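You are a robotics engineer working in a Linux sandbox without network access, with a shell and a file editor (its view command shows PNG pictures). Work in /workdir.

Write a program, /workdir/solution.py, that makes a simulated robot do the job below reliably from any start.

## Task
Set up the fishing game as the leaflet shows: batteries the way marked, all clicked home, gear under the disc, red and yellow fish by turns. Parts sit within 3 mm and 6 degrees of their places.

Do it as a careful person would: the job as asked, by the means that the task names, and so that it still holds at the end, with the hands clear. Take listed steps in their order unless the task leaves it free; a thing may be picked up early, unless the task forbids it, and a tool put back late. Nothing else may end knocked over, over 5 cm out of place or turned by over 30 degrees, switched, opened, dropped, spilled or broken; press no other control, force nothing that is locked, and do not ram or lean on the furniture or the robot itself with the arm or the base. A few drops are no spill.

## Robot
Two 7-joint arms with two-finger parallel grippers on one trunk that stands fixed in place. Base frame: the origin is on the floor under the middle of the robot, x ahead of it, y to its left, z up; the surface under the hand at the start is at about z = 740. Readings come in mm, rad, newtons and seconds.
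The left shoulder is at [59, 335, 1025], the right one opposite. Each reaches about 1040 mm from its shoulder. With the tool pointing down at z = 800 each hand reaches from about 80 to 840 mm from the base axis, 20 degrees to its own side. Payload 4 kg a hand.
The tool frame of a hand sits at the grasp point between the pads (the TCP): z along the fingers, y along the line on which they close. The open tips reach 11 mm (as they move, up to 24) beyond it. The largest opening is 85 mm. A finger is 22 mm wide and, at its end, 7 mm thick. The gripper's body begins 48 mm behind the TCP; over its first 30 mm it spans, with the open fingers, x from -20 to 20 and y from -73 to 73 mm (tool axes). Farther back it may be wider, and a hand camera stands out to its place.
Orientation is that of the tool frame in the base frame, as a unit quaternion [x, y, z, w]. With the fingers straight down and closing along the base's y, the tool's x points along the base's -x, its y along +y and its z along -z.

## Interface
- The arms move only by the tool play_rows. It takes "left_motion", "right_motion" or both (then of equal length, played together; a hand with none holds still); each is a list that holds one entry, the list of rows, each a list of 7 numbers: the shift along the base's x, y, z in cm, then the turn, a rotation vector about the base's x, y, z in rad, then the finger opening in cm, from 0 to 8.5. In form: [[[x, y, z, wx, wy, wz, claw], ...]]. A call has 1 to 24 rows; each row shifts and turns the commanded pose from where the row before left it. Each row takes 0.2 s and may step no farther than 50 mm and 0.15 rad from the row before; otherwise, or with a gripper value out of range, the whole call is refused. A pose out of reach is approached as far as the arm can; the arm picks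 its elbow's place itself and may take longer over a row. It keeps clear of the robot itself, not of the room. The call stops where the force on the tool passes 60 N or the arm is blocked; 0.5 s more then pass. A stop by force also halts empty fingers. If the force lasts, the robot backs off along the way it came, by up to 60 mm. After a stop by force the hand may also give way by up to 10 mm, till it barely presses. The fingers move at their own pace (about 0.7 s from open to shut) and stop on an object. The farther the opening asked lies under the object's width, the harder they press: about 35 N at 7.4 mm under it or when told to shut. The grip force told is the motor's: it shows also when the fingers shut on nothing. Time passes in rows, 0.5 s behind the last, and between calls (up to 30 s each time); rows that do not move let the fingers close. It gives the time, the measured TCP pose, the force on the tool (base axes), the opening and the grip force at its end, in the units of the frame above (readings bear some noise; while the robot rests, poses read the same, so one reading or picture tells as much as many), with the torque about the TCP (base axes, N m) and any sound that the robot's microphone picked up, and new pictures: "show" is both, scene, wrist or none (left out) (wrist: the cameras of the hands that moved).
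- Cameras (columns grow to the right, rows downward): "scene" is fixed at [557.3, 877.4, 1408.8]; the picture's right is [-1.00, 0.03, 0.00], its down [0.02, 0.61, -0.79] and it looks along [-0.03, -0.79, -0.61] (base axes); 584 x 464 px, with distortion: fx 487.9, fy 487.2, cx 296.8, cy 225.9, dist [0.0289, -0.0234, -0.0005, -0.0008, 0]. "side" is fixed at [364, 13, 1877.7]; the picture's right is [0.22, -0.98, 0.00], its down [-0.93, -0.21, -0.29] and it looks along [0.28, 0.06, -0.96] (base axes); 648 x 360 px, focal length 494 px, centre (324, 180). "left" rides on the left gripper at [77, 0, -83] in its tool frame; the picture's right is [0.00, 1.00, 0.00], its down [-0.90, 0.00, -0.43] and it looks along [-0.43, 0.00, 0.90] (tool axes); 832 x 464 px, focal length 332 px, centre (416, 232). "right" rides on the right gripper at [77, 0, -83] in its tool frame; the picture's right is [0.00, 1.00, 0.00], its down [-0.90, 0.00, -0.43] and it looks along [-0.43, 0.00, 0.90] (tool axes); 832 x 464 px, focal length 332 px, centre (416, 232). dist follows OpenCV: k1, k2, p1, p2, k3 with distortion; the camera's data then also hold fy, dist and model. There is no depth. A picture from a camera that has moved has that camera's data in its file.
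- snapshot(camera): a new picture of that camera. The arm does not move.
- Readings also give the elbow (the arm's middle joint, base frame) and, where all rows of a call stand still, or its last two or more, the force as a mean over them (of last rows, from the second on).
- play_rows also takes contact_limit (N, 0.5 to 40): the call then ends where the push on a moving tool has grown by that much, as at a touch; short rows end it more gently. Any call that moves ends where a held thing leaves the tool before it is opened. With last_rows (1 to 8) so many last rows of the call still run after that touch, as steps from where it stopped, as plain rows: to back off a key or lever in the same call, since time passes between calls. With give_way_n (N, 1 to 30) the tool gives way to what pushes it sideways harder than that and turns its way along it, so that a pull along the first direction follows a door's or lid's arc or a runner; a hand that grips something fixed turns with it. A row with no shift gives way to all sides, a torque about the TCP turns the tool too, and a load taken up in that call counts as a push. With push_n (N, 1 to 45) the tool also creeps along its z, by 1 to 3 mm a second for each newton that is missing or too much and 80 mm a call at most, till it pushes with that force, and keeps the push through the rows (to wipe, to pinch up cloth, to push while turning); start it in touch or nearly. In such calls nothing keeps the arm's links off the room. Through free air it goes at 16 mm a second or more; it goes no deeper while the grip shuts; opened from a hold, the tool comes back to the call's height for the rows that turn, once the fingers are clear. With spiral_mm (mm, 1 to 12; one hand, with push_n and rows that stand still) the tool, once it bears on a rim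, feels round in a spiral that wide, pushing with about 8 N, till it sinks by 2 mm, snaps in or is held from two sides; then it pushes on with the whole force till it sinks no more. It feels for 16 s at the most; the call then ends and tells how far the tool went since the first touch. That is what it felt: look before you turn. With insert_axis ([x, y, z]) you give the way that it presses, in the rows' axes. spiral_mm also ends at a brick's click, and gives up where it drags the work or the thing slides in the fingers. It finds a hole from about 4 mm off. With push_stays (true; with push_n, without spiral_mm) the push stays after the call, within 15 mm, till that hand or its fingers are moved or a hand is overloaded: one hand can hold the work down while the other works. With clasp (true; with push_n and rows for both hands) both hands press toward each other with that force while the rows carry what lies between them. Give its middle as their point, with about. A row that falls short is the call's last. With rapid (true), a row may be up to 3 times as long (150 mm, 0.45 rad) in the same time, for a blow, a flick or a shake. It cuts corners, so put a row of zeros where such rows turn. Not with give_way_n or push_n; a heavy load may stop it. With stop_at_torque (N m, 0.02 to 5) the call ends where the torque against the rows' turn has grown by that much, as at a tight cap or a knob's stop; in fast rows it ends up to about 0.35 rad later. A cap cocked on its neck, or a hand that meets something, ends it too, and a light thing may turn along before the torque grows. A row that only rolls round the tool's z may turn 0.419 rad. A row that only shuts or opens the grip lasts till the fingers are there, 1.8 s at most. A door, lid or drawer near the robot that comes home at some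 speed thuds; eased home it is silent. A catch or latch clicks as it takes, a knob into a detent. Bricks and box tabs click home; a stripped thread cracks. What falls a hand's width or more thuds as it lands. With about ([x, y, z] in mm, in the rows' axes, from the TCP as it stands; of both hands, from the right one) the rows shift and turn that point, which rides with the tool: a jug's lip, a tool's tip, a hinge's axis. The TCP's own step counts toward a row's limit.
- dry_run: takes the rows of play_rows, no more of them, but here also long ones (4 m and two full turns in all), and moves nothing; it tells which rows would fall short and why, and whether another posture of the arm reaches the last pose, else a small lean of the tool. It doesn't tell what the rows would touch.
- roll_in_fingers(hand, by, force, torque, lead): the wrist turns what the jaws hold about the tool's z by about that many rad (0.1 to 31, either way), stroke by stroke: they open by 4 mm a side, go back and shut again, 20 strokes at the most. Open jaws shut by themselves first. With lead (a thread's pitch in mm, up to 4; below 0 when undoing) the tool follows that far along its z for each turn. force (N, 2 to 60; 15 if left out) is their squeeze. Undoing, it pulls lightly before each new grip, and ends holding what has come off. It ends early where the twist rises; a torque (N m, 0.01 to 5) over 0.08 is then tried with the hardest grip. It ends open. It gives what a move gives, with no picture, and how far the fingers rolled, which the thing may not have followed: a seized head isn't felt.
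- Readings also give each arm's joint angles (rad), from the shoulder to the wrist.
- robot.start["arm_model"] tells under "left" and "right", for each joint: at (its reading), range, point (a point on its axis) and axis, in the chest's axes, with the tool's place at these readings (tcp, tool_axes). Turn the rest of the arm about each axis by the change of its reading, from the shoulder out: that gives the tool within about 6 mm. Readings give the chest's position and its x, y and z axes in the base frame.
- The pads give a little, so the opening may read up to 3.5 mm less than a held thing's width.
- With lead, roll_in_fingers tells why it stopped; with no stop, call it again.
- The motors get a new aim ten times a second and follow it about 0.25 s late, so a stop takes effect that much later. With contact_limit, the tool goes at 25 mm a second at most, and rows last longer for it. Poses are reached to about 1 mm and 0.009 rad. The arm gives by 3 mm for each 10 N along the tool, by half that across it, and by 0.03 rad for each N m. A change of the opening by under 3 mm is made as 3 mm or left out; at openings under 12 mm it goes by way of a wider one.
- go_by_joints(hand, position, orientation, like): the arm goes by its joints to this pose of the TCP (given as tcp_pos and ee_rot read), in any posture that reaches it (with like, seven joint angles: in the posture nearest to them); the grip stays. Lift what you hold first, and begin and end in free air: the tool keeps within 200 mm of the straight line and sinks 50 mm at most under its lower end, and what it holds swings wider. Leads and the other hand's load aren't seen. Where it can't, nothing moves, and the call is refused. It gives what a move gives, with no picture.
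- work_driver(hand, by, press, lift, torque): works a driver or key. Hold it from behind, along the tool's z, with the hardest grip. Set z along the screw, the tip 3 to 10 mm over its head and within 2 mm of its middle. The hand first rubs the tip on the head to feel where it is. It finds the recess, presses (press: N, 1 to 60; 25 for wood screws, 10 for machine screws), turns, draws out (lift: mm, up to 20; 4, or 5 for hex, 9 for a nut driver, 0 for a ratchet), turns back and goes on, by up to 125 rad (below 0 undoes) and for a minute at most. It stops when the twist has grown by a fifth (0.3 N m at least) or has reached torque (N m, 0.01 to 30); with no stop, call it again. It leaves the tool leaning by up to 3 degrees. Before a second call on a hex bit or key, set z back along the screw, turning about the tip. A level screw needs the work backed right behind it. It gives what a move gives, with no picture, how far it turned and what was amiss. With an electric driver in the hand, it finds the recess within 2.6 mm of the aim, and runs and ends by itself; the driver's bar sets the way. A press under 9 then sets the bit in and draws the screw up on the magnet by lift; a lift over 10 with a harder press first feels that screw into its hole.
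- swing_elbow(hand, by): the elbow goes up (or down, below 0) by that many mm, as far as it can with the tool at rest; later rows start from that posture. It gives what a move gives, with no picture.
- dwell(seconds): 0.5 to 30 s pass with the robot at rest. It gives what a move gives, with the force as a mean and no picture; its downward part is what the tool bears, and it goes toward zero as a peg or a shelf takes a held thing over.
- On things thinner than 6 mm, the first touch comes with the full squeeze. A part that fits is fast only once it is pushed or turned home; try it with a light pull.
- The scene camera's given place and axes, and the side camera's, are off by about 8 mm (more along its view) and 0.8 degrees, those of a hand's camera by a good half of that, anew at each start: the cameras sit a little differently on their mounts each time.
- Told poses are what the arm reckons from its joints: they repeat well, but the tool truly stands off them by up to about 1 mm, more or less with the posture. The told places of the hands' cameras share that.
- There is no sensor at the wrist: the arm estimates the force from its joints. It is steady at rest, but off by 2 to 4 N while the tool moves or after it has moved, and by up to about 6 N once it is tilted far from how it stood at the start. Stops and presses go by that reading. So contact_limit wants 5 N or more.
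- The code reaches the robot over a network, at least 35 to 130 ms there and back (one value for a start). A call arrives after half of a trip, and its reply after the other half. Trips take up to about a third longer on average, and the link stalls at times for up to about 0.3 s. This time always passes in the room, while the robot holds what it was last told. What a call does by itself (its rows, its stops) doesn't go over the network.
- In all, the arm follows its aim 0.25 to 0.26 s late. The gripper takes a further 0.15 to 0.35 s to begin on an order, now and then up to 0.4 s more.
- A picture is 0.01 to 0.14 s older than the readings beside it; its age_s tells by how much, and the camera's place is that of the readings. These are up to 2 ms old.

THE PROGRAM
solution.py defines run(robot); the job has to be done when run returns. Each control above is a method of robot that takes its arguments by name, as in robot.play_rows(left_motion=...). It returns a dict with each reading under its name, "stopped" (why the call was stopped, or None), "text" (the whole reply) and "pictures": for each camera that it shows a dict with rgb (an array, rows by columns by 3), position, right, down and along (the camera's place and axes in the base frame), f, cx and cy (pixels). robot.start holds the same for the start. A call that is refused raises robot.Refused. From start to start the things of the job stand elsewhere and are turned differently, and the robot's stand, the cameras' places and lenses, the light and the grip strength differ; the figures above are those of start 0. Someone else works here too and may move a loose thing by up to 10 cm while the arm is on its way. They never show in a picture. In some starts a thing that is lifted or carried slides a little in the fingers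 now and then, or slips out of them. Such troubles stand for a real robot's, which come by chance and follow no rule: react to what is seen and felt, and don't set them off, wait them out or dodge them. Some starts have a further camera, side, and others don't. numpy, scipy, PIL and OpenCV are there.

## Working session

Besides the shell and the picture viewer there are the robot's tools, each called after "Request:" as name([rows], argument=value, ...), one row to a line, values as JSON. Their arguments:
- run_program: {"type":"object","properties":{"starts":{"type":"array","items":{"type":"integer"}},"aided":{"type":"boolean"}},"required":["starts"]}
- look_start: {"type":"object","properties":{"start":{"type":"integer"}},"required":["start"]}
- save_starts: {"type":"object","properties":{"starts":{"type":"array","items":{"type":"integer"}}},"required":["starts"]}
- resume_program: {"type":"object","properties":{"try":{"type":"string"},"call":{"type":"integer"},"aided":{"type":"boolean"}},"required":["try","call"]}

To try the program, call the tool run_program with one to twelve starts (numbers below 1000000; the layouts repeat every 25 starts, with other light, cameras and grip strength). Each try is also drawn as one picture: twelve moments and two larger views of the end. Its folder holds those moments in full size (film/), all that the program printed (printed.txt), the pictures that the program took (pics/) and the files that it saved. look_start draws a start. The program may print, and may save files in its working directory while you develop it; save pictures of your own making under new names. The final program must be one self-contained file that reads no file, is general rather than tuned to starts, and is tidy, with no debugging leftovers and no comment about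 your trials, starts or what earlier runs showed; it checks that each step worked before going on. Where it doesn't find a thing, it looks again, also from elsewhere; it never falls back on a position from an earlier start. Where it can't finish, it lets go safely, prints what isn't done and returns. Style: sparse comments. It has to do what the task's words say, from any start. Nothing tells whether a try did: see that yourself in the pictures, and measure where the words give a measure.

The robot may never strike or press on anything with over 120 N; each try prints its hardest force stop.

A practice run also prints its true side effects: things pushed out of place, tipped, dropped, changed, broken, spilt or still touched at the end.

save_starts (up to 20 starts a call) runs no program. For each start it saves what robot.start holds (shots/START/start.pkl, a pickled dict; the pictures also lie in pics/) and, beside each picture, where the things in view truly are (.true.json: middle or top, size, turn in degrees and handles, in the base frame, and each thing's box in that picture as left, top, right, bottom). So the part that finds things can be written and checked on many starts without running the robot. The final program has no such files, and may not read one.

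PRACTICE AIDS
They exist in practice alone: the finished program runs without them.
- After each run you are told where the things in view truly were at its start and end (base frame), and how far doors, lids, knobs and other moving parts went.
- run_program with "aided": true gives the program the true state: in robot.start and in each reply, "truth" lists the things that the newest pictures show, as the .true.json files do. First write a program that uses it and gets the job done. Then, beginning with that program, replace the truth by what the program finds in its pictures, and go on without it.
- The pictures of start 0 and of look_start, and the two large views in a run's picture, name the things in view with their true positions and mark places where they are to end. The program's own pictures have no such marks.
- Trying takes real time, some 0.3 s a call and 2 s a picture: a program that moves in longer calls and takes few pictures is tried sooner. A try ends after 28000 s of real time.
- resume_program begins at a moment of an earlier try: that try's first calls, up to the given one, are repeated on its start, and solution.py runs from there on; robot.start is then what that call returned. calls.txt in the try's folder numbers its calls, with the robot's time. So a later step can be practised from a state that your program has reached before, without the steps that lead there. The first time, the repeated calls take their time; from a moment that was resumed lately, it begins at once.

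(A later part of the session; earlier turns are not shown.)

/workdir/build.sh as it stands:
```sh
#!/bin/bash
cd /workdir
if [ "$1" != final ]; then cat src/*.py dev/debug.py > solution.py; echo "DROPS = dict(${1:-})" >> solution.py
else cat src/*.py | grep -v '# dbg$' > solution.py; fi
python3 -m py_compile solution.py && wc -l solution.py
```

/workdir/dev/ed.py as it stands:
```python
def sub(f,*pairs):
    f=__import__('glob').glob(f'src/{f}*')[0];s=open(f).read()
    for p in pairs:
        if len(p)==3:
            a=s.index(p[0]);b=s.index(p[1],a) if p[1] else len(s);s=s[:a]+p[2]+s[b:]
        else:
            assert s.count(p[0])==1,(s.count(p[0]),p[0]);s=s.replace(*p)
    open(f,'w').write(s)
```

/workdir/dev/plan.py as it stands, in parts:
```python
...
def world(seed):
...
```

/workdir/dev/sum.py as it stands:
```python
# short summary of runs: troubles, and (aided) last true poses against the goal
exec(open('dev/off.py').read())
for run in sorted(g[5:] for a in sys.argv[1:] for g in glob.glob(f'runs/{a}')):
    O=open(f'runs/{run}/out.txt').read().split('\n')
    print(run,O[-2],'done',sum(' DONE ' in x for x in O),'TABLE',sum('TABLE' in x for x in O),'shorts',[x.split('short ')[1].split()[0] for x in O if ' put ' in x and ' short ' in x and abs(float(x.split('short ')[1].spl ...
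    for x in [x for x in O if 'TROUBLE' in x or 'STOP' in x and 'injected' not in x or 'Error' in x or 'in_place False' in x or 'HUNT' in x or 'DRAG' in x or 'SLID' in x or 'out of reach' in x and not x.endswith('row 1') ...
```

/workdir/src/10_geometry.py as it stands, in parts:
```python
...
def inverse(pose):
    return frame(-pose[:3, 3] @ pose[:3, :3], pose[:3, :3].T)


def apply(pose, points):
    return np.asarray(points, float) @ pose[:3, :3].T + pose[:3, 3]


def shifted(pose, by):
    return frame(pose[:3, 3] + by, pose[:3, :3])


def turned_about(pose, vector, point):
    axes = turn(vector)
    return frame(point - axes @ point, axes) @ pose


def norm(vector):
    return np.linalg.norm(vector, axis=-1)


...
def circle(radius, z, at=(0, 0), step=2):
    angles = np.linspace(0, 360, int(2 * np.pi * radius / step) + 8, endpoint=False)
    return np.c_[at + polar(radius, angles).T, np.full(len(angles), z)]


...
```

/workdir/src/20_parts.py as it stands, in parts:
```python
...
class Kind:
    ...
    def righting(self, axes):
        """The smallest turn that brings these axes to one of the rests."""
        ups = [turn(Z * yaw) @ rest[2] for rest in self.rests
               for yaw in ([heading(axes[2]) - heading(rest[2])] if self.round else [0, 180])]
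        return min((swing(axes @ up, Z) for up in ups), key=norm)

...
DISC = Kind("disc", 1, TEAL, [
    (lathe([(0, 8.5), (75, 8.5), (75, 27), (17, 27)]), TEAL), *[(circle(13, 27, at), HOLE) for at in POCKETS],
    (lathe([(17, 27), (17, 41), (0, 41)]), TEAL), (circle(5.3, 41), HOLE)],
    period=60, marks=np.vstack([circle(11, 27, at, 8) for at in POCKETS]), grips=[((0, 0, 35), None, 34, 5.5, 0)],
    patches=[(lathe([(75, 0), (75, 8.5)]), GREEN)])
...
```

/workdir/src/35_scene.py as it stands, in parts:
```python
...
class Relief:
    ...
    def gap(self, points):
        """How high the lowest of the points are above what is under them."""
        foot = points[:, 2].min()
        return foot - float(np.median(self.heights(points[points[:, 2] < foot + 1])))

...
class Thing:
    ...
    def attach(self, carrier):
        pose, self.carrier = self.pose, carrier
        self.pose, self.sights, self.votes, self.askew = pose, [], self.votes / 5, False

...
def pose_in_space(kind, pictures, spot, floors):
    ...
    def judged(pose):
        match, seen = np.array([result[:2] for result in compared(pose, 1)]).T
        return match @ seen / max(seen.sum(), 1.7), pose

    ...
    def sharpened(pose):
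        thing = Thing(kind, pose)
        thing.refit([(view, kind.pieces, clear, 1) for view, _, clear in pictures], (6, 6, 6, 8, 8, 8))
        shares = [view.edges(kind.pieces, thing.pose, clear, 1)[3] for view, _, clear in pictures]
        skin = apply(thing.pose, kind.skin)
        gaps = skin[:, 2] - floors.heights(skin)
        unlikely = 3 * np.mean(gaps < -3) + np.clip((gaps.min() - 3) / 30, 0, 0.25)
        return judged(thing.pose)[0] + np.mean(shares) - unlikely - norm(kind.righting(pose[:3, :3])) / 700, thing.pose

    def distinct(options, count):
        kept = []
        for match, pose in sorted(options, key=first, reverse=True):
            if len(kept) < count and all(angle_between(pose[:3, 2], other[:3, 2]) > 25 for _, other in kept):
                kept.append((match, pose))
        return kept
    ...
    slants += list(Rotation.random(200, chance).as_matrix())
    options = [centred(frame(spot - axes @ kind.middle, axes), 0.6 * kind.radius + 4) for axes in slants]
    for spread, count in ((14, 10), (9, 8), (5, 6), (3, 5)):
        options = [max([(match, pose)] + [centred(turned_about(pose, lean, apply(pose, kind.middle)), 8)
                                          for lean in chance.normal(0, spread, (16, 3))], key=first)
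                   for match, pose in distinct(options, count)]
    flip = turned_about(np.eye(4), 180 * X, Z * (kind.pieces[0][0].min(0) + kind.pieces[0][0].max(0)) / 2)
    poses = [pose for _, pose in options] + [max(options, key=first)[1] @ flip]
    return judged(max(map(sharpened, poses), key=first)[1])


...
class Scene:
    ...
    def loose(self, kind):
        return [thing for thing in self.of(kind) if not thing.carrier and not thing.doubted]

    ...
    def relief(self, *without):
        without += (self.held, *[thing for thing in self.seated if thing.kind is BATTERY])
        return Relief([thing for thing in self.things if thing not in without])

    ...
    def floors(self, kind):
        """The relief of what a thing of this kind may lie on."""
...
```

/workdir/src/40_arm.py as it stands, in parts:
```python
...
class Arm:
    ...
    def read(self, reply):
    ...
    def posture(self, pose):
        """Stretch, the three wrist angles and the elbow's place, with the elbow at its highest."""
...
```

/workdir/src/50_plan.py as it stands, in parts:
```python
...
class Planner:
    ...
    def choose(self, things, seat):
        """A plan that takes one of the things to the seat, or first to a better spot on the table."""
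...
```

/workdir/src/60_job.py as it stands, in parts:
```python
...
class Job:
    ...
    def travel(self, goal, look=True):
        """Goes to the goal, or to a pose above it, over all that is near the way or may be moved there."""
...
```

```bash
cd /workdir && cat > tmp/e.py <<'EOF'
exec(open('dev/ed.py').read())
sub('35',
 ("""    return judged(max(map(sharpened, poses), key=first)[1])
""","""    return judged(max(map(sharpened, poses + [rested(pose) for pose in poses]), key=first)[1])
"""),
 ("""    def distinct(options""","""    def rested(pose):
        pose = turned_about(pose, kind.righting(pose[:3, :3]), apply(pose, kind.middle))
        return shifted(pose, -floors.gap(apply(pose, kind.skin)) * Z)

    def distinct(options"""),
 ("(6, 6, 6, 8, 8, 8))","(6, 6, 6, 8, 8, 8), (6, 4, 3, 2, 2))"))
EOF
python tmp/e.py; P=17,75,39,40,174,88,24,59,219,271 python dev/rehunt.py '017*'; cat > tmp/t.py <<'EOF'
exec(open('dev/plan.py').read())
im=np.zeros((1000,1600,3),np.uint8)
for n,seed in enumerate((2,5,9,11,14,21)):
    job,rng=world(seed);sc=job.scene;R=sc.relief().maps[0];pic=cv2.cvtColor(np.uint8(np.clip((R-740)*1.2+(R>741)*50,0,255)),cv2.COLOR_GRAY2BGR)
    for seat in job.seats:
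        if not seat.carrier: seat.carrier,=[t for t in sc.seated if t.kind is DISC]
        plan=job.planner.choose(sc.loose(seat.kind),seat);arm=job.arm=plan.arm;th=plan.thing
        arm.aim=arm.pose=th.pose@inverse(plan.hold);th.attach(arm);arm.aim=arm.pose=shifted(arm.pose,36*Z);sc.held=th;arm.opening=plan.width
        arm.joints=np.array([0,0,0,0,0,0,arm.side*arm.posture(arm.pose)[3]]);out=[];job.go=lambda *p,**k: out.extend(p);arm.raise_elbow=lambda:0
        t=time.time();job.travel(shifted(plan.goal@inverse(plan.hold),(seat.depth+14)*Z));t=time.time()-t
        pts=np.array([apply(p@th.place,th.kind.middle) for p in out]);low=[apply(p@th.place,th.kind.hull)[:,2].min()-740 for p in out]
        for p,h in zip(pts,low): cv2.circle(pic,(int((p[1]+900)/2),int(p[0]/2)),2,(0,255,0) if h<65 else (0,255,255) if h<110 else (0,0,255),-1)
        print(f"{th.kind.name[:3]}:{len(out)},{max(low):.0f},{t:.1f}",end=' ')
        sc.held=None;th.attach(None);th.pose=seat.pose;th.attach(seat.carrier);sc.seated.append(th)
    print();im[n//3*500:n//3*500+400,n%3*533:n%3*533+530]=pic[100:500,185:715]
cv2.imwrite('tmp/a.png',im[:900])
EOF
python tmp/t.py
```

```text
start302 17 battery 7s 0.78 False [ 644. -464.  764.] t180 d [-0.5 -0.3 -1. ] true tilt 92
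start302 75 disc 15s 0.97 True [563. 113. 742.] t3 d [ 0.2 -0.4  0.8] true tilt 3
start302 88 hub cap 10s 0.82 False [ 509. -149.  788.] t68 d [-0.  -0.4  2.1] true tilt 68
start305 24 battery 7s 0.77 False [ 647. -250.  759.] t73 d [ 1.4  0.3 -0.8] true tilt 79
start305 39 cover 19s 0.95 True [ 513. -436.  739.] t3 d [ 0.5 -0.2 -1.5] true tilt 0
start305 59 disc 18s 0.98 False [551. 105. 790.] t161 d [ 1.4 -2.  -4.6] true tilt 19
start309 24 battery 7s 0.84 False [ 681. -162.  753.] t90 d [ 0.7  0.1 -0.2] true tilt 147
start309 40 cover 20s 0.98 True [ 557. -271.  750.] t5 d [-0.2  0.1 -0.8] true tilt 3
start309 174 red fish 7s 0.83 False [459. -52. 790.] t0 d [-0.8  0.7 -0.4] true tilt 0
start309 219 yellow fish 7s 0.93 True [717. 391. 752.] t95 d [-0.5  0.9 -1.7] true tilt 90
start309 271 rod 14s 0.9 False [ 792. -237.  746.] t84 d [-0.  -0.3  3.7] true tilt 86
bat:15,87,0.7 bat:25,85,0.7 cov:11,68,0.9 gea:17,93,0.6 dis:12,91,1.2 hub:14,91,0.6 red:19,100,0.5 red:10,94,0.5 red:16,100,0.5 yel:16,99,0.6 yel:15,95,0.6 yel:18,100,0.6 rod:8,69,0.6 rod:13,69,0.5 
bat:29,68,0.7 bat:14,82,0.7 cov:12,70,0.9 gea:9,69,0.5 dis:13,91,1.2 hub:30,91,0.6 red:15,100,0.6 red:17,95,0.6 red:12,96,0.6 yel:11,95,0.6 yel:17,95,0.6 yel:19,100,0.5 rod:12,168,0.5 rod:8,69,0.6 
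bat:21,67,0.7 bat:22,70,0.7 cov:15,68,1.0 gea:18,117,0.6 dis:13,91,1.3 hub:19,91,0.6 red:24,94,0.6 red:15,95,0.6 red:19,100,0.6 yel:12,95,0.6 yel:19,94,0.6 yel:32,100,0.6 rod:15,82,0.6 rod:15,69,0.6 
bat:23,168,0.7 bat:26,68,0.7 cov:18,68,0.9 gea:15,91,0.6 dis:13,91,1.2 hub:23,91,0.6 red:18,95,0.6 red:18,95,0.6 red:35,100,0.6 yel:16,95,0.6 yel:21,95,0.6 yel:20,100,0.6 rod:21,168,0.6 rod:18,69,0.6 
bat:21,68,0.7 bat:12,68,0.7 cov:15,68,0.9 gea:22,84,0.6 dis:13,91,1.2 hub:21,91,0.5 red:22,100,0.6 red:17,95,0.6 red:19,95,0.6 yel:24,95,0.6 yel:29,95,0.6 yel:19,100,0.6 rod:10,69,0.6 rod:12,69,0.6 
bat:14,87,0.7 bat:18,79,0.7 cov:22,68,0.8 gea:14,93,0.6 dis:13,91,1.3 hub:16,128,0.6 red:28,95,0.6 red:18,95,0.6 red:27,101,0.6 yel:16,95,0.6 yel:22,94,0.6 yel:17,100,0.6 rod:16,82,0.6 rod:16,69,0.6 
```

View /workdir/tmp/a.png

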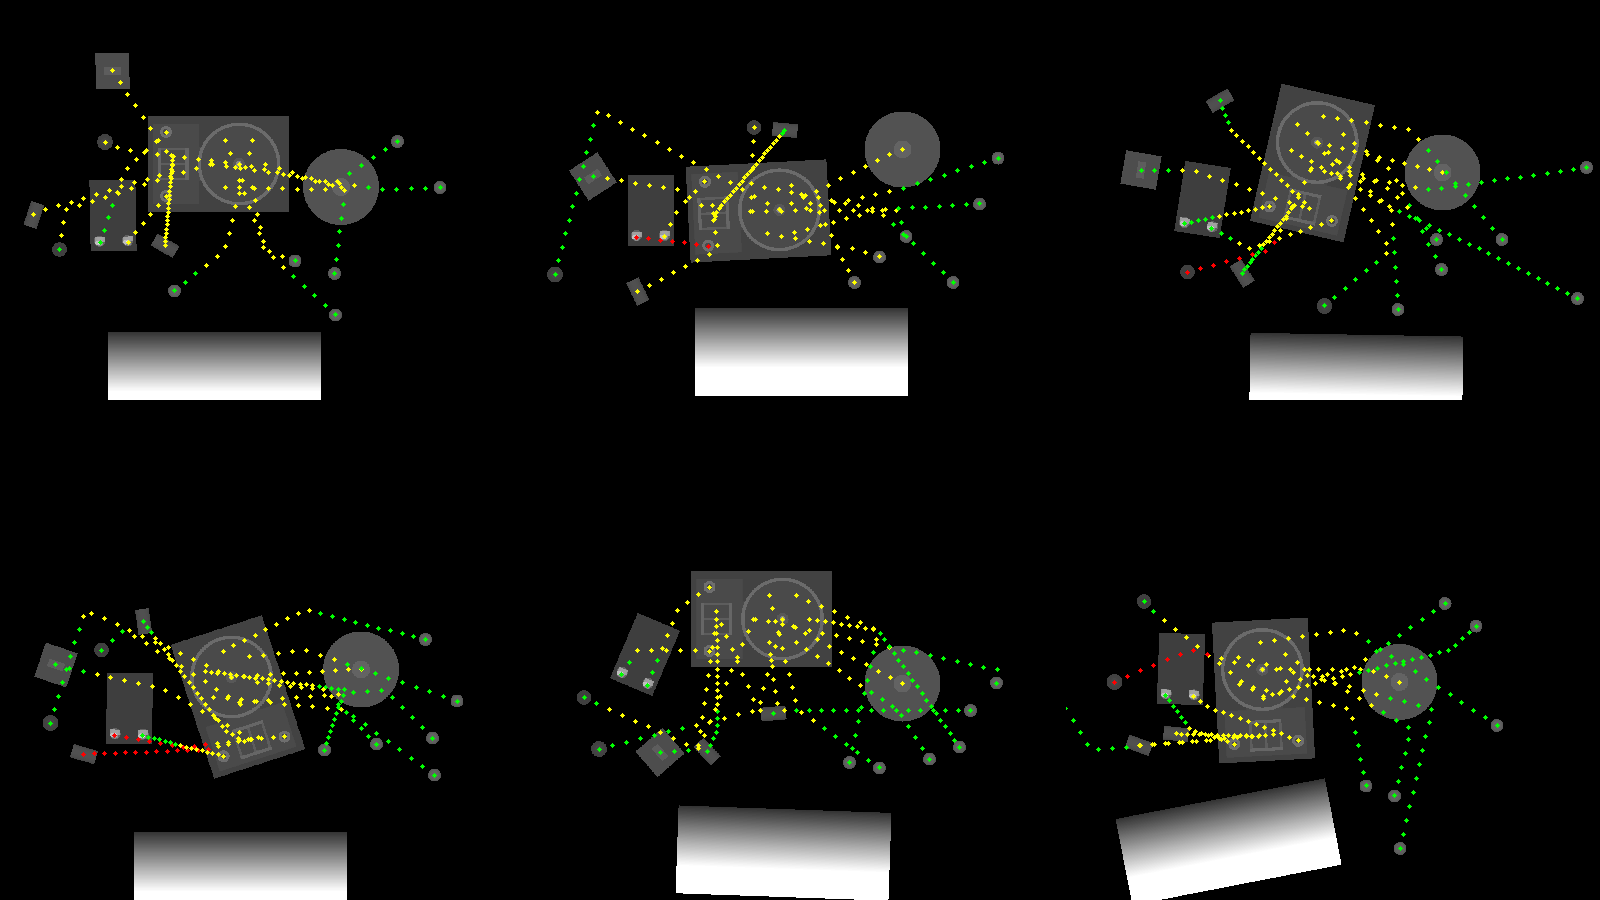

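```bash
cd /workdir && cat > tmp/e.py <<'EOF'
exec(open('dev/ed.py').read())
sub('35',
 ("""        return judged(thing.pose)[0] + np.mean(shares) - unlikely - norm(kind.righting(pose[:3, :3])) / 700, thing.pose
""","""        unlikely += np.interp(norm(kind.righting(pose[:3, :3])), (0, 90, 120), (0, 0.15, 1))
        return judged(thing.pose)[0] + np.mean(shares) - unlikely, thing.pose
"""))
EOF
python tmp/e.py; ./build.sh "{'*':0.5,'rod':1}"
```

```text
1976 solution.py
```

Request:
run_program(starts=[304,311,313], aided=true)

```text
start 304: the program ran to its end; ended at 1616 s after 399 calls; force stops 0; side effects: none; picture: runs/018_start304/film.png
truly, at the start (base frame, mm): fishing game base middle [503.0, -81.0, 776.0], turned 7.0 degrees; drive gear middle [645.0, -386.0, 745.0], turned -136.0 degrees; pond disc middle [463.0, 170.0, 760.0], turned -100.0 degrees; red toy fish middle [792.0, -44.0, 760.0], turned -91.0 degrees; yellow toy fish middle [715.0, 79.0, 760.0], turned -21.0 degrees; red toy fish middle [651.0, 269.0, 760.0], turned 109.0 degrees; yellow toy fish middle [458.0, 310.0, 760.0], turned -170.0 degrees; red toy fish middle [705.0, 295.0, 760.0], turned -85.0 degrees; yellow toy fish middle [656.0, 390.0, 760.0], turned 119.0 degrees; toy fishing rod middle [640.0, -246.0, 820.0], turned -90.0 degrees; toy fishing rod middle [640.0, -302.0, 820.0], turned -90.0 degrees; round battery middle [465.0, -269.0, 753.0], turned -74.0 degrees; round battery middle [614.0, -482.0, 753.0], turned -16.0 degrees; battery cover middle [536.0, -518.0, 758.0], turned -1.0 degrees; hub cap middle [706.0, -340.0, 749.0], turned -92.0 degrees; parts holder middle [589.0, -274.0, 760.0], turned -90.0 degrees
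truly, at the end (base frame, mm): fishing game base middle [503.0, -81.0, 776.0], turned 7.0 degrees; drive gear middle [519.0, -79.0, 765.0], turned -83.0 degrees; pond disc middle [461.0, -85.0, 783.0], turned -113.0 degrees; red toy fish middle [440.0, -134.0, 795.0], turned 3.0 degrees; yellow toy fish middle [494.0, -129.0, 795.0], turned 8.0 degrees; red toy fish middle [516.0, -79.0, 795.0], turned 5.0 degrees; yellow toy fish middle [408.0, -91.0, 795.0], turned 6.0 degrees; red toy fish middle [429.0, -42.0, 795.0], turned 7.0 degrees; yellow toy fish middle [482.0, -35.0, 795.0], turned 7.0 degrees; toy fishing rod middle [640.0, -246.0, 820.0], turned -90.0 degrees; toy fishing rod middle [541.0, 6.0, 770.0], turned 12.0 degrees; round battery middle [594.0, -85.0, 773.0], turned 7.0 degrees; round battery middle [590.0, -55.0, 773.0], turned 7.0 degrees; battery cover middle [592.0, -70.0, 786.0], turned 7.0 degrees; hub cap middle [461.0, -85.0, 814.0], turned -91.0 degrees; parts holder middle [589.0, -274.0, 760.0], turned -90.0 degrees
Trying again: the battery is not between the fingers.
Trying again: the battery has slipped out of the fingers.
Trying again: the disc has slipped out of the fingers.
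Trying again: the yellow fish has slipped out of the fingers.
Trying again: the rod has slipped out of the fingers.
Trying again: the rod does not go in.
The rod does not sit in its place.
Trying again: no hand can get at the rod.
Trying again: no hand can get at the rod.
Trying again: no hand can get at the rod.
Trying again: no hand can get at the rod.
Trying again: no hand can get at the rod.
Trying again: no hand can get at the rod.
Trying again: no hand can get at the rod.
Trying again: no hand can get at the rod.
Trying again: no hand can get at the rod.
Trying again: no hand can get at the rod.
Trying again: no hand can get at the rod.
Trying again: no hand can get at the rod.
Trying again: no hand can get at the rod.
Trying again: no hand can get at the rod.
Trying again: no hand can get at the rod.
Trying again: no hand can get at the rod.
Trying again: no hand can get at the rod.
Trying again: no hand can get at the rod.
Trying again: no hand can get at the rod.
Trying again: no hand can get at the rod.
Trying again: no hand can get at the rod.
Stopped: gave up. Not fitted: rod, rod.

start 311: the program ran to its end; ended at 3410 s after 777 calls; force stops 0; side effects: none; picture: runs/018_start311/film.png
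truly, at the start (base frame, mm): fishing game base middle [594.0, -54.0, 776.0], turned 18.0 degrees; drive gear middle [500.0, -327.0, 745.0], turned 139.0 degrees; pond disc middle [539.0, 192.0, 760.0], turned -89.0 degrees; red toy fish middle [700.0, 119.0, 760.0], turned 143.0 degrees; yellow toy fish middle [688.0, 223.0, 760.0], turned 108.0 degrees; red toy fish middle [676.0, 335.0, 760.0], turned 44.0 degrees; yellow toy fish middle [479.0, 321.0, 760.0], turned 152.0 degrees; red toy fish middle [602.0, 384.0, 760.0], turned -68.0 degrees; yellow toy fish middle [750.0, 339.0, 760.0], turned -99.0 degrees; toy fishing rod middle [669.0, -244.0, 820.0], turned -91.0 degrees; toy fishing rod middle [668.0, -300.0, 820.0], turned -91.0 degrees; round battery middle [442.0, -243.0, 753.0], turned -172.0 degrees; round battery middle [708.0, -363.0, 753.0], turned -106.0 degrees; battery cover middle [530.0, -418.0, 758.0], turned 71.0 degrees; hub cap middle [646.0, -429.0, 749.0], turned 30.0 degrees; parts holder middle [617.0, -271.0, 760.0], turned -91.0 degrees
truly, at the end (base frame, mm): fishing game base middle [594.0, -54.0, 776.0], turned 18.0 degrees; drive gear middle [610.0, -50.0, 765.0], turned 107.0 degrees; pond disc middle [554.0, -67.0, 783.0], turned -101.0 degrees; red toy fish middle [544.0, -120.0, 795.0], turned 19.0 degrees; yellow toy fish middle [596.0, -102.0, 795.0], turned 18.0 degrees; red toy fish middle [605.0, -49.0, 795.0], turned 15.0 degrees; yellow toy fish middle [564.0, -15.0, 795.0], turned 22.0 degrees; red toy fish middle [513.0, -33.0, 795.0], turned 19.0 degrees; yellow toy fish middle [503.0, -86.0, 795.0], turned 8.0 degrees; toy fishing rod middle [673.0, 42.0, 830.0], turned 174.0 degrees; toy fishing rod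 middle [712.0, -81.0, 830.0], turned -156.0 degrees; round battery middle [675.0, -12.0, 773.0], turned 19.0 degrees; round battery middle [708.0, -363.0, 753.0], turned -106.0 degrees; battery cover middle [376.0, -155.0, 758.0], turned 63.0 degrees; hub cap middle [497.0, 74.0, 755.0], turned -44.0 degrees; parts holder middle [619.0, -265.0, 760.0], turned -86.0 degrees
Trying again: the battery has slipped out of the fingers.
Trying again: no hand can get at the battery.
Trying again: no hand can get at the battery.
Trying again: no hand can get at the battery.
Trying again: no hand can get at the battery.
Trying again: no hand can get at the battery.
Trying again: no hand can get at the battery.
Trying again: no hand can get at the battery.
Trying again: no hand can get at the battery.
Trying again: no hand can get at the battery.
Trying again: no hand can get at the battery.
Trying again: no hand can get at the battery.
Trying again: no hand can get at the battery.
Trying again: the cover has slipped out of the fingers.
The cover does not sit in its place.
Trying again: no hand can get at the cover.
Trying again: no hand can get at the cover.
Trying again: no hand can get at the cover.
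Trying again: no hand can get at the cover.
Trying again: no hand can get at the cover.
Trying again: no hand can get at the cover.
Trying again: no hand can get at the cover.
Trying again: no hand can get at the cover.
Trying again: no hand can get at the cover.
Trying again: the gear has slipped out of the fingers.
Trying again: the hub cap has slipped out of the fingers.
Trying again: the red fish has slipped out of the fingers.
Trying again: the red fish has slipped out of the fingers.
Trying again: the red fish has slipped out of the fingers.
Trying again: the red fish has slipped out of the fingers.
The red fish does not sit in its place.
Trying again: the yellow fish has moved.
Trying again: the yellow fish has slipped out of the fingers.
Trying again: the yellow fish has slipped out of the fingers.
Trying again: the rod has slipped out of the fingers.
Trying again: the rod has slipped out of the fingers.
Trying again: the rod cannot be lined up as it is held.
The rod does not sit in its place.
Trying again: the rod has slipped out of the fingers.
Stopped: gave up. Not fitted: battery, cover, hub cap.

start 313: the program ran to its end; ended at 1970 s after 519 calls; force stops 0; side effects: none; picture: runs/018_start313/film.png
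truly, at the start (base frame, mm): fishing game base middle [545.0, -175.0, 776.0], turned -16.0 degrees; drive gear middle [660.0, -478.0, 745.0], turned -106.0 degrees; pond disc middle [451.0, 100.0, 760.0], turned 151.0 degrees; red toy fish middle [755.0, -46.0, 760.0], turned 93.0 degrees; yellow toy fish middle [682.0, 103.0, 760.0], turned -97.0 degrees; red toy fish middle [716.0, 184.0, 760.0], turned -45.0 degrees; yellow toy fish middle [467.0, 253.0, 760.0], turned -98.0 degrees; red toy fish middle [518.0, 274.0, 760.0], turned -135.0 degrees; yellow toy fish middle [598.0, 215.0, 760.0], turned -100.0 degrees; toy fishing rod middle [647.0, -357.0, 820.0], turned -90.0 degrees; toy fishing rod middle [647.0, -413.0, 820.0], turned -90.0 degrees; round battery middle [429.0, -371.0, 753.0], turned -47.0 degrees; round battery middle [812.0, -339.0, 753.0], turned -131.0 degrees; battery cover middle [717.0, -367.0, 758.0], turned 175.0 degrees; hub cap middle [450.0, -490.0, 749.0], turned 175.0 degrees; parts holder middle [595.0, -385.0, 760.0], turned -90.0 degrees
truly, at the end (base frame, mm): fishing game base middle [545.0, -175.0, 776.0], turned -16.0 degrees; drive gear middle [561.0, -180.0, 765.0], turned -14.0 degrees; pond disc middle [505.0, -163.0, 783.0], turned 164.0 degrees; red toy fish middle [492.0, -111.0, 795.0], turned -16.0 degrees; yellow toy fish middle [544.0, -126.0, 795.0], turned -13.0 degrees; red toy fish middle [466.0, -200.0, 795.0], turned -107.0 degrees; yellow toy fish middle [518.0, -215.0, 795.0], turned -16.0 degrees; red toy fish middle [556.0, -178.0, 795.0], turned -16.0 degrees; yellow toy fish middle [453.0, -149.0, 795.0], turned -16.0 degrees; toy fishing rod middle [720.0, -234.0, 748.0], turned 20.0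 degrees; toy fishing rod middle [662.0, -145.0, 830.0], turned -27.0 degrees; round battery middle [636.0, -186.0, 773.0], turned -16.0 degrees; round battery middle [628.0, -215.0, 773.0], turned -17.0 degrees; battery cover middle [632.0, -200.0, 786.0], turned 164.0 degrees; hub cap middle [505.0, -164.0, 814.0], turned 173.0 degrees; parts holder middle [595.0, -385.0, 760.0], turned -90.0 degrees
Trying again: the battery is not between the fingers.
Trying again: the battery has slipped out of the fingers.
Trying again: the battery has slipped out of the fingers.
Trying again: the cover has slipped out of the fingers.
Trying again: the gear has slipped out of the fingers.
Trying again: the red fish has slipped out of the fingers.
Trying again: the red fish has slipped out of the fingers.
The red fish does not sit in its place.
Trying again: the yellow fish has slipped out of the fingers.
Trying again: the rod has slipped out of the fingers.
Trying again: no hand can get at the rod.
Trying again: no hand can get at the rod.
Trying again: no hand can get at the rod.
Trying again: no hand can get at the rod.
Trying again: no hand can get at the rod.
Trying again: no hand can get at the rod.
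Trying again: no hand can get at the rod.
Trying again: no hand can get at the rod.
Trying again: no hand can get at the rod.
Trying again: no hand can get at the rod.
Trying again: no hand can get at the rod.
Trying again: no hand can get at the rod.
Trying again: no hand can get at the rod.
Stopped: gave up. Not fitted: rod.
```

```bash
cd /workdir; N=50 python dev/sum.py '018*' | grep -v "has slipped out\|SLID\|(0s) \[" | cut -c1-150
```

```text
018_start304 1616s p191 c399 END done 24 TABLE 0 shorts [] lined 18 press 4
     125s p19 c37 TROUBLE in take the battery is not between the fingers [ 464.8 -268.   772.1] yaw 106 tilt 0 w 39.9
     175s p28 c53    STOP stopped in row 6 (right hand): the held thing left the tool; the commanded pose is now the measured one
     343s p57 c119    STOP stopped in row 8 (right hand): the held thing left the tool; the commanded pose is now the measured one
     864s p143 c323 TROUBLE in put the rod does not go in [607.1  12.5 855.2] yaw -114 tilt 66 w 12.2
     894s p147 c331  in_place False rod (4, False, 0.0)
     913s p150 c335   HUNT rod [598.  -6. 830.] (29s)
     948s p151 c336 TROUBLE in dragging no hand can get at the rod [526.  -11.8 899.9] yaw 143 tilt 0 w 70.3
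     978s p153 c339 TROUBLE in dragging no hand can get at the rod [529.5   2.4 909.2] yaw 145 tilt 0 w 70.3
     1008s p155 c342 TROUBLE in dragging no hand can get at the rod [529.7   3.3 910.2] yaw 145 tilt 0 w 70.3
     1038s p157 c345 TROUBLE in dragging no hand can get at the rod [530.7   2.1 910. ] yaw 145 tilt 0 w 70.3
     1070s p159 c348 TROUBLE in dragging no hand can get at the rod [529.6   3.  910.4] yaw 145 tilt 0 w 70.3
     1103s p161 c351 TROUBLE in dragging no hand can get at the rod [529.7   3.  910.4] yaw 145 tilt 0 w 70.3
     1136s p163 c354 TROUBLE in dragging no hand can get at the rod [529.1   2.5 910.4] yaw 145 tilt 0 w 70.3
     1168s p165 c357 TROUBLE in dragging no hand can get at the rod [530.1   2.4 910.4] yaw 144 tilt 0 w 70.3
     1198s p167 c360 TROUBLE in dragging no hand can get at the rod [529.8   2.7 910.4] yaw 145 tilt 0 w 70.3
     1198s p167 c360 TROUBLE GAVE UP the rod could not be fitted
     1237s p168 c362 TROUBLE in dragging no hand can get at the rod [529.4   2.9 917.2] yaw 145 tilt 0 w 70.3
     1271s p170 c365 TROUBLE in dragging no hand can get at the rod [530.4   2.9 917.2] yaw 145 tilt 0 w 70.3
     1304s p172 c368 TROUBLE in dragging no hand can get at the rod [529.3   2.9 917.3] yaw 145 tilt 0 w 70.3
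     1339s p174 c371 TROUBLE in dragging no hand can get at the rod [530.    3.1 917.3] yaw 145 tilt 1 w 70.3
     1374s p176 c374 TROUBLE in dragging no hand can get at the rod [529.9   2.1 917.1] yaw 145 tilt 0 w 70.3
     1406s p178 c377 TROUBLE in dragging no hand can get at the rod [530.1   3.  917.4] yaw 145 tilt 0 w 70.3
     1438s p180 c380 TROUBLE in dragging no hand can get at the rod [530.1   3.  917.3] yaw 145 tilt 0 w 70.3
     1471s p182 c383 TROUBLE in dragging no hand can get at the rod [530.1   3.  917.3] yaw 145 tilt 0 w 70.3
     1503s p184 c386 TROUBLE in dragging no hand can get at the rod [530.4   2.  917.5] yaw 145 tilt 0 w 70.3
     1532s p186 c389 TROUBLE in dragging no hand can get at the rod [528.9   3.  917.3] yaw 145 tilt 0 w 70.3
     1562s p188 c392 TROUBLE in dragging no hand can get at the rod [529.9   2.6 917.6] yaw 145 tilt 0 w 70.3
     1598s p190 c395 TROUBLE in dragging no hand can get at the rod [529.9   2.8 917.5] yaw 145 tilt 0 w 70.3
     1598s p190 c395 TROUBLE GAVE UP the rod could not be fitted
018_start311 3410s p344 c777 END done 12 TABLE 33 shorts ['2.6', '1.6', '-1.6'] lined 29 press 1
     229s p27 c58 TROUBLE in dragging no hand can get at the battery [802.7 180.6 899.2] yaw 168 tilt 11 w 40.1
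     252s p29 c61 TROUBLE in dragging no hand can get at the battery [803.4 180.1 908.9] yaw 168 tilt 11 w 70.0
     276s p31 c64 TROUBLE in dragging no hand can get at the battery [802.4 180.7 909.7] yaw 168 tilt 11 w 70.0
     300s p33 c67 TROUBLE in dragging no hand can get at the battery [803.2 180.1 909.7] yaw 168 tilt 11 w 70.0
     324s p35 c70 TROUBLE in dragging no hand can get at the battery [803.2 180.  909.8] yaw 168 tilt 11 w 70.0
     345s p37 c73 TROUBLE in dragging no hand can get at the battery [803.2 180.  909.8] yaw 168 tilt 11 w 70.0
     367s p39 c76 TROUBLE in dragging no hand can get at the battery [803.2 180.  909.8] yaw 168 tilt 11 w 70.0
     390s p41 c79 TROUBLE in dragging no hand can get at the battery [803.7 180.3 910.2] yaw 168 tilt 11 w 70.0
     413s p43 c82 TROUBLE in dragging no hand can get at the battery [803.2 180.  910.4] yaw 168 tilt 12 w 70.0
     436s p45 c85 TROUBLE in dragging no hand can get at the battery [803.2 180.  910.5] yaw 168 tilt 12 w 70.0
     460s p47 c88 TROUBLE in dragging no hand can get at the battery [803.2 180.  910.5] yaw 168 tilt 12 w 70.0
     483s p49 c91 TROUBLE in dragging no hand can get at the battery [803.3 180.  910.4] yaw 169 tilt 12 w 70.0
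     483s p49 c91 TROUBLE GAVE UP the battery could not be fitted
     541s p57 c109  in_place False cover (4, False, 0.0)
     680s p66 c127 TROUBLE in dragging no hand can get at the cover [ 669.8 -137.   909.3] yaw -162 tilt 0 w 15.0
     685s p67 c129 TROUBLE in dragging no hand can get at the cover [ 669.7 -136.9  909.4] yaw -162 tilt 0 w 70.0
     709s p68 c131 TROUBLE in dragging no hand can get at the cover [ 669.5 -136.9  910. ] yaw -162 tilt 0 w 70.0
     764s p70 c134 TROUBLE in dragging no hand can get at the cover [ 671.7 -134.6  909.9] yaw -162 tilt 0 w 69.7
     769s p71 c136 TROUBLE in dragging no hand can get at the cover [ 671.7 -134.6  910. ] yaw -162 tilt 0 w 69.7
     798s p72 c138 TROUBLE in dragging no hand can get at the cover [ 671.7 -134.6  910. ] yaw -162 tilt 0 w 69.7
     826s p73 c140 TROUBLE in dragging no hand can get at the cover [ 671.7 -134.6  910. ] yaw -162 tilt 0 w 69.7
     853s p74 c142 TROUBLE in dragging no hand can get at the cover [ 671.7 -134.6  910. ] yaw -162 tilt 0 w 69.7
     880s p75 c144 TROUBLE in dragging no hand can get at the cover [ 671.7 -134.6  910. ] yaw -162 tilt 0 w 69.7
     880s p75 c144 TROUBLE GAVE UP the cover could not be fitted
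     959s p83 c161   HUNT gear [609. -50. 837.] (5s) 0.96 askew False [583.2 -71.4 759.9] yaw -146 tilt 0 TRUE d[-0.8 -1.4  0.4] yaw 118.0 tilt 0
     1108s p102 c205    STOP stopped in row 19 (right hand): the held thing left the tool; the commanded pose is now the measured one
     1948s p164 c368 TROUBLE GAVE UP the hub cap could not be fitted
     1976s p168 c379    STOP stopped in row 5 (left hand): the held thing left the tool; the commanded pose is now the measured one
     2140s p195 c433   HUNT red fish [520. -18. 842.] (8s) 0.88 askew False [539.   41.6 751.4] yaw -72 tilt 88 TRUE d[ 0.6 -0.5  0.1] yaw 18.0 tilt 9
     2237s p208 c467   DRAG (2s) left [527.5  56.6 788.5] yaw 23 tilt 0 [22.1  9.3 -1.5]
     2338s p212 c478   DRAG (4s) right [536.5  63.7 788.5] yaw -133 tilt 0 [16.2 17.7 -1.5]
     2495s p228 c522  in_place False red fish (4, True, 12.3)
     2515s p231 c526   HUNT red fish [ 544. -121.  795.] (7s) 0.93 askew False [ 546.9 -101.9  801.1] yaw -97 tilt 88 TRUE d[ 0.2 -0.7  0.7] yaw -25.0
     2702s p250 c571   DRAG (1s) right [ 714.9 -117.1  788.3] yaw 111 tilt 0 [  8.8 -22.3  -1.5]
     2707s p251 c572 TROUBLE in approach the yellow fish has moved [ 714.8 -116.7  862.2] yaw 112 tilt 0 w 0.0
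018_start313 1970s p234 c519 END done 26 TABLE 15 shorts ['1.8'] lined 18 press 4
     85s p12 c19 TROUBLE in take the battery is not between the fingers [ 429.3 -370.7  772.1] yaw 133 tilt 0 w 39.6
     724s p117 c255  in_place False red fish (4, False, 0.0)
     743s p120 c259   HUNT red fish [ 492. -111.  795.] (0s)
     1426s p198 c457   HUNT rod [ 660. -191.  892.] (15s) 0.86 askew True [ 736.1 -313.2  743.8] yaw 110 tilt 89 TRUE d[-0.1  0.1 -2.8] yaw 19.0 tilt 
     1478s p200 c459 TROUBLE in dragging no hand can get at the rod [ 649.4 -412.3  932.7] yaw 173 tilt 0 w 24.9
     1516s p202 c462   DRAG (7s) right [ 709.1 -252.8  780.8] yaw -132 tilt 0 [15.9 17.9 -1.5]
     1574s p210 c482 TROUBLE in dragging no hand can get at the rod [ 663.1 -141.9  952.8] yaw -67 tilt 0 w 14.7
     1635s p212 c485 TROUBLE in dragging no hand can get at the rod [ 721.6 -240.5  926.7] yaw -172 tilt 0 w 70.8
     1666s p214 c488 TROUBLE in dragging no hand can get at the rod [ 717.1 -236.   926.9] yaw -172 tilt 0 w 70.8
     1694s p216 c491 TROUBLE in dragging no hand can get at the rod [ 717.1 -236.   926.9] yaw -172 tilt 0 w 70.8
     1724s p218 c494 TROUBLE in dragging no hand can get at the rod [ 717.1 -236.1  926.8] yaw -172 tilt 0 w 70.8
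     1758s p220 c497 TROUBLE in dragging no hand can get at the rod [ 717.1 -236.1  926.9] yaw -171 tilt 0 w 70.8
     1790s p222 c500 TROUBLE in dragging no hand can get at the rod [ 718.1 -235.8  926.7] yaw -172 tilt 0 w 70.8
     1823s p224 c503 TROUBLE in dragging no hand can get at the rod [ 717.2 -236.   927.2] yaw -172 tilt 0 w 70.8
     1856s p226 c506 TROUBLE in dragging no hand can get at the rod [ 717.5 -236.3  927.2] yaw -171 tilt 0 w 70.8
     1890s p228 c509 TROUBLE in dragging no hand can get at the rod [ 717.4 -236.3  927.2] yaw -171 tilt 0 w 70.8
     1921s p230 c512 TROUBLE in dragging no hand can get at the rod [ 717.5 -236.4  927.2] yaw -171 tilt 0 w 70.8
     1952s p232 c515 TROUBLE in dragging no hand can get at the rod [ 717.5 -236.4  927.3] yaw -172 tilt 0 w 70.8
     1952s p232 c515 TROUBLE GAVE UP the rod could not be fitted
```

```bash
cd /workdir && ls && wc -l src/* && ls runs 2>/dev/null | tail -20; cat build.sh
```

```text
__pycache__
build.sh
dev
mont.py
pics
runs
shots
solution.py
src
start0
tmp
tools_layout.py
tools_montage.py
  123 src/10_geometry.py
  152 src/20_parts.py
  227 src/30_vision.py
  464 src/35_scene.py
  156 src/40_arm.py
  247 src/50_plan.py
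  509 src/60_job.py
 1878 total
012_start121
012_start124
013_start107
014_start200
014_start201
014_start203
014_start210
014_start212
014_start213
014_start214
014_start222
015_start200
016_start107
016_start222
017_start302
017_start305
017_start309
018_start304
018_start311
018_start313
#!/bin/bash
cd /workdir
if [ "$1" != final ]; then cat src/*.py dev/debug.py > solution.py; echo "DROPS = dict(${1:-})" >> solution.py
else cat src/*.py | grep -v '# dbg$' > solution.py; fi
python3 -m py_compile solution.py && wc -l solution.py
```

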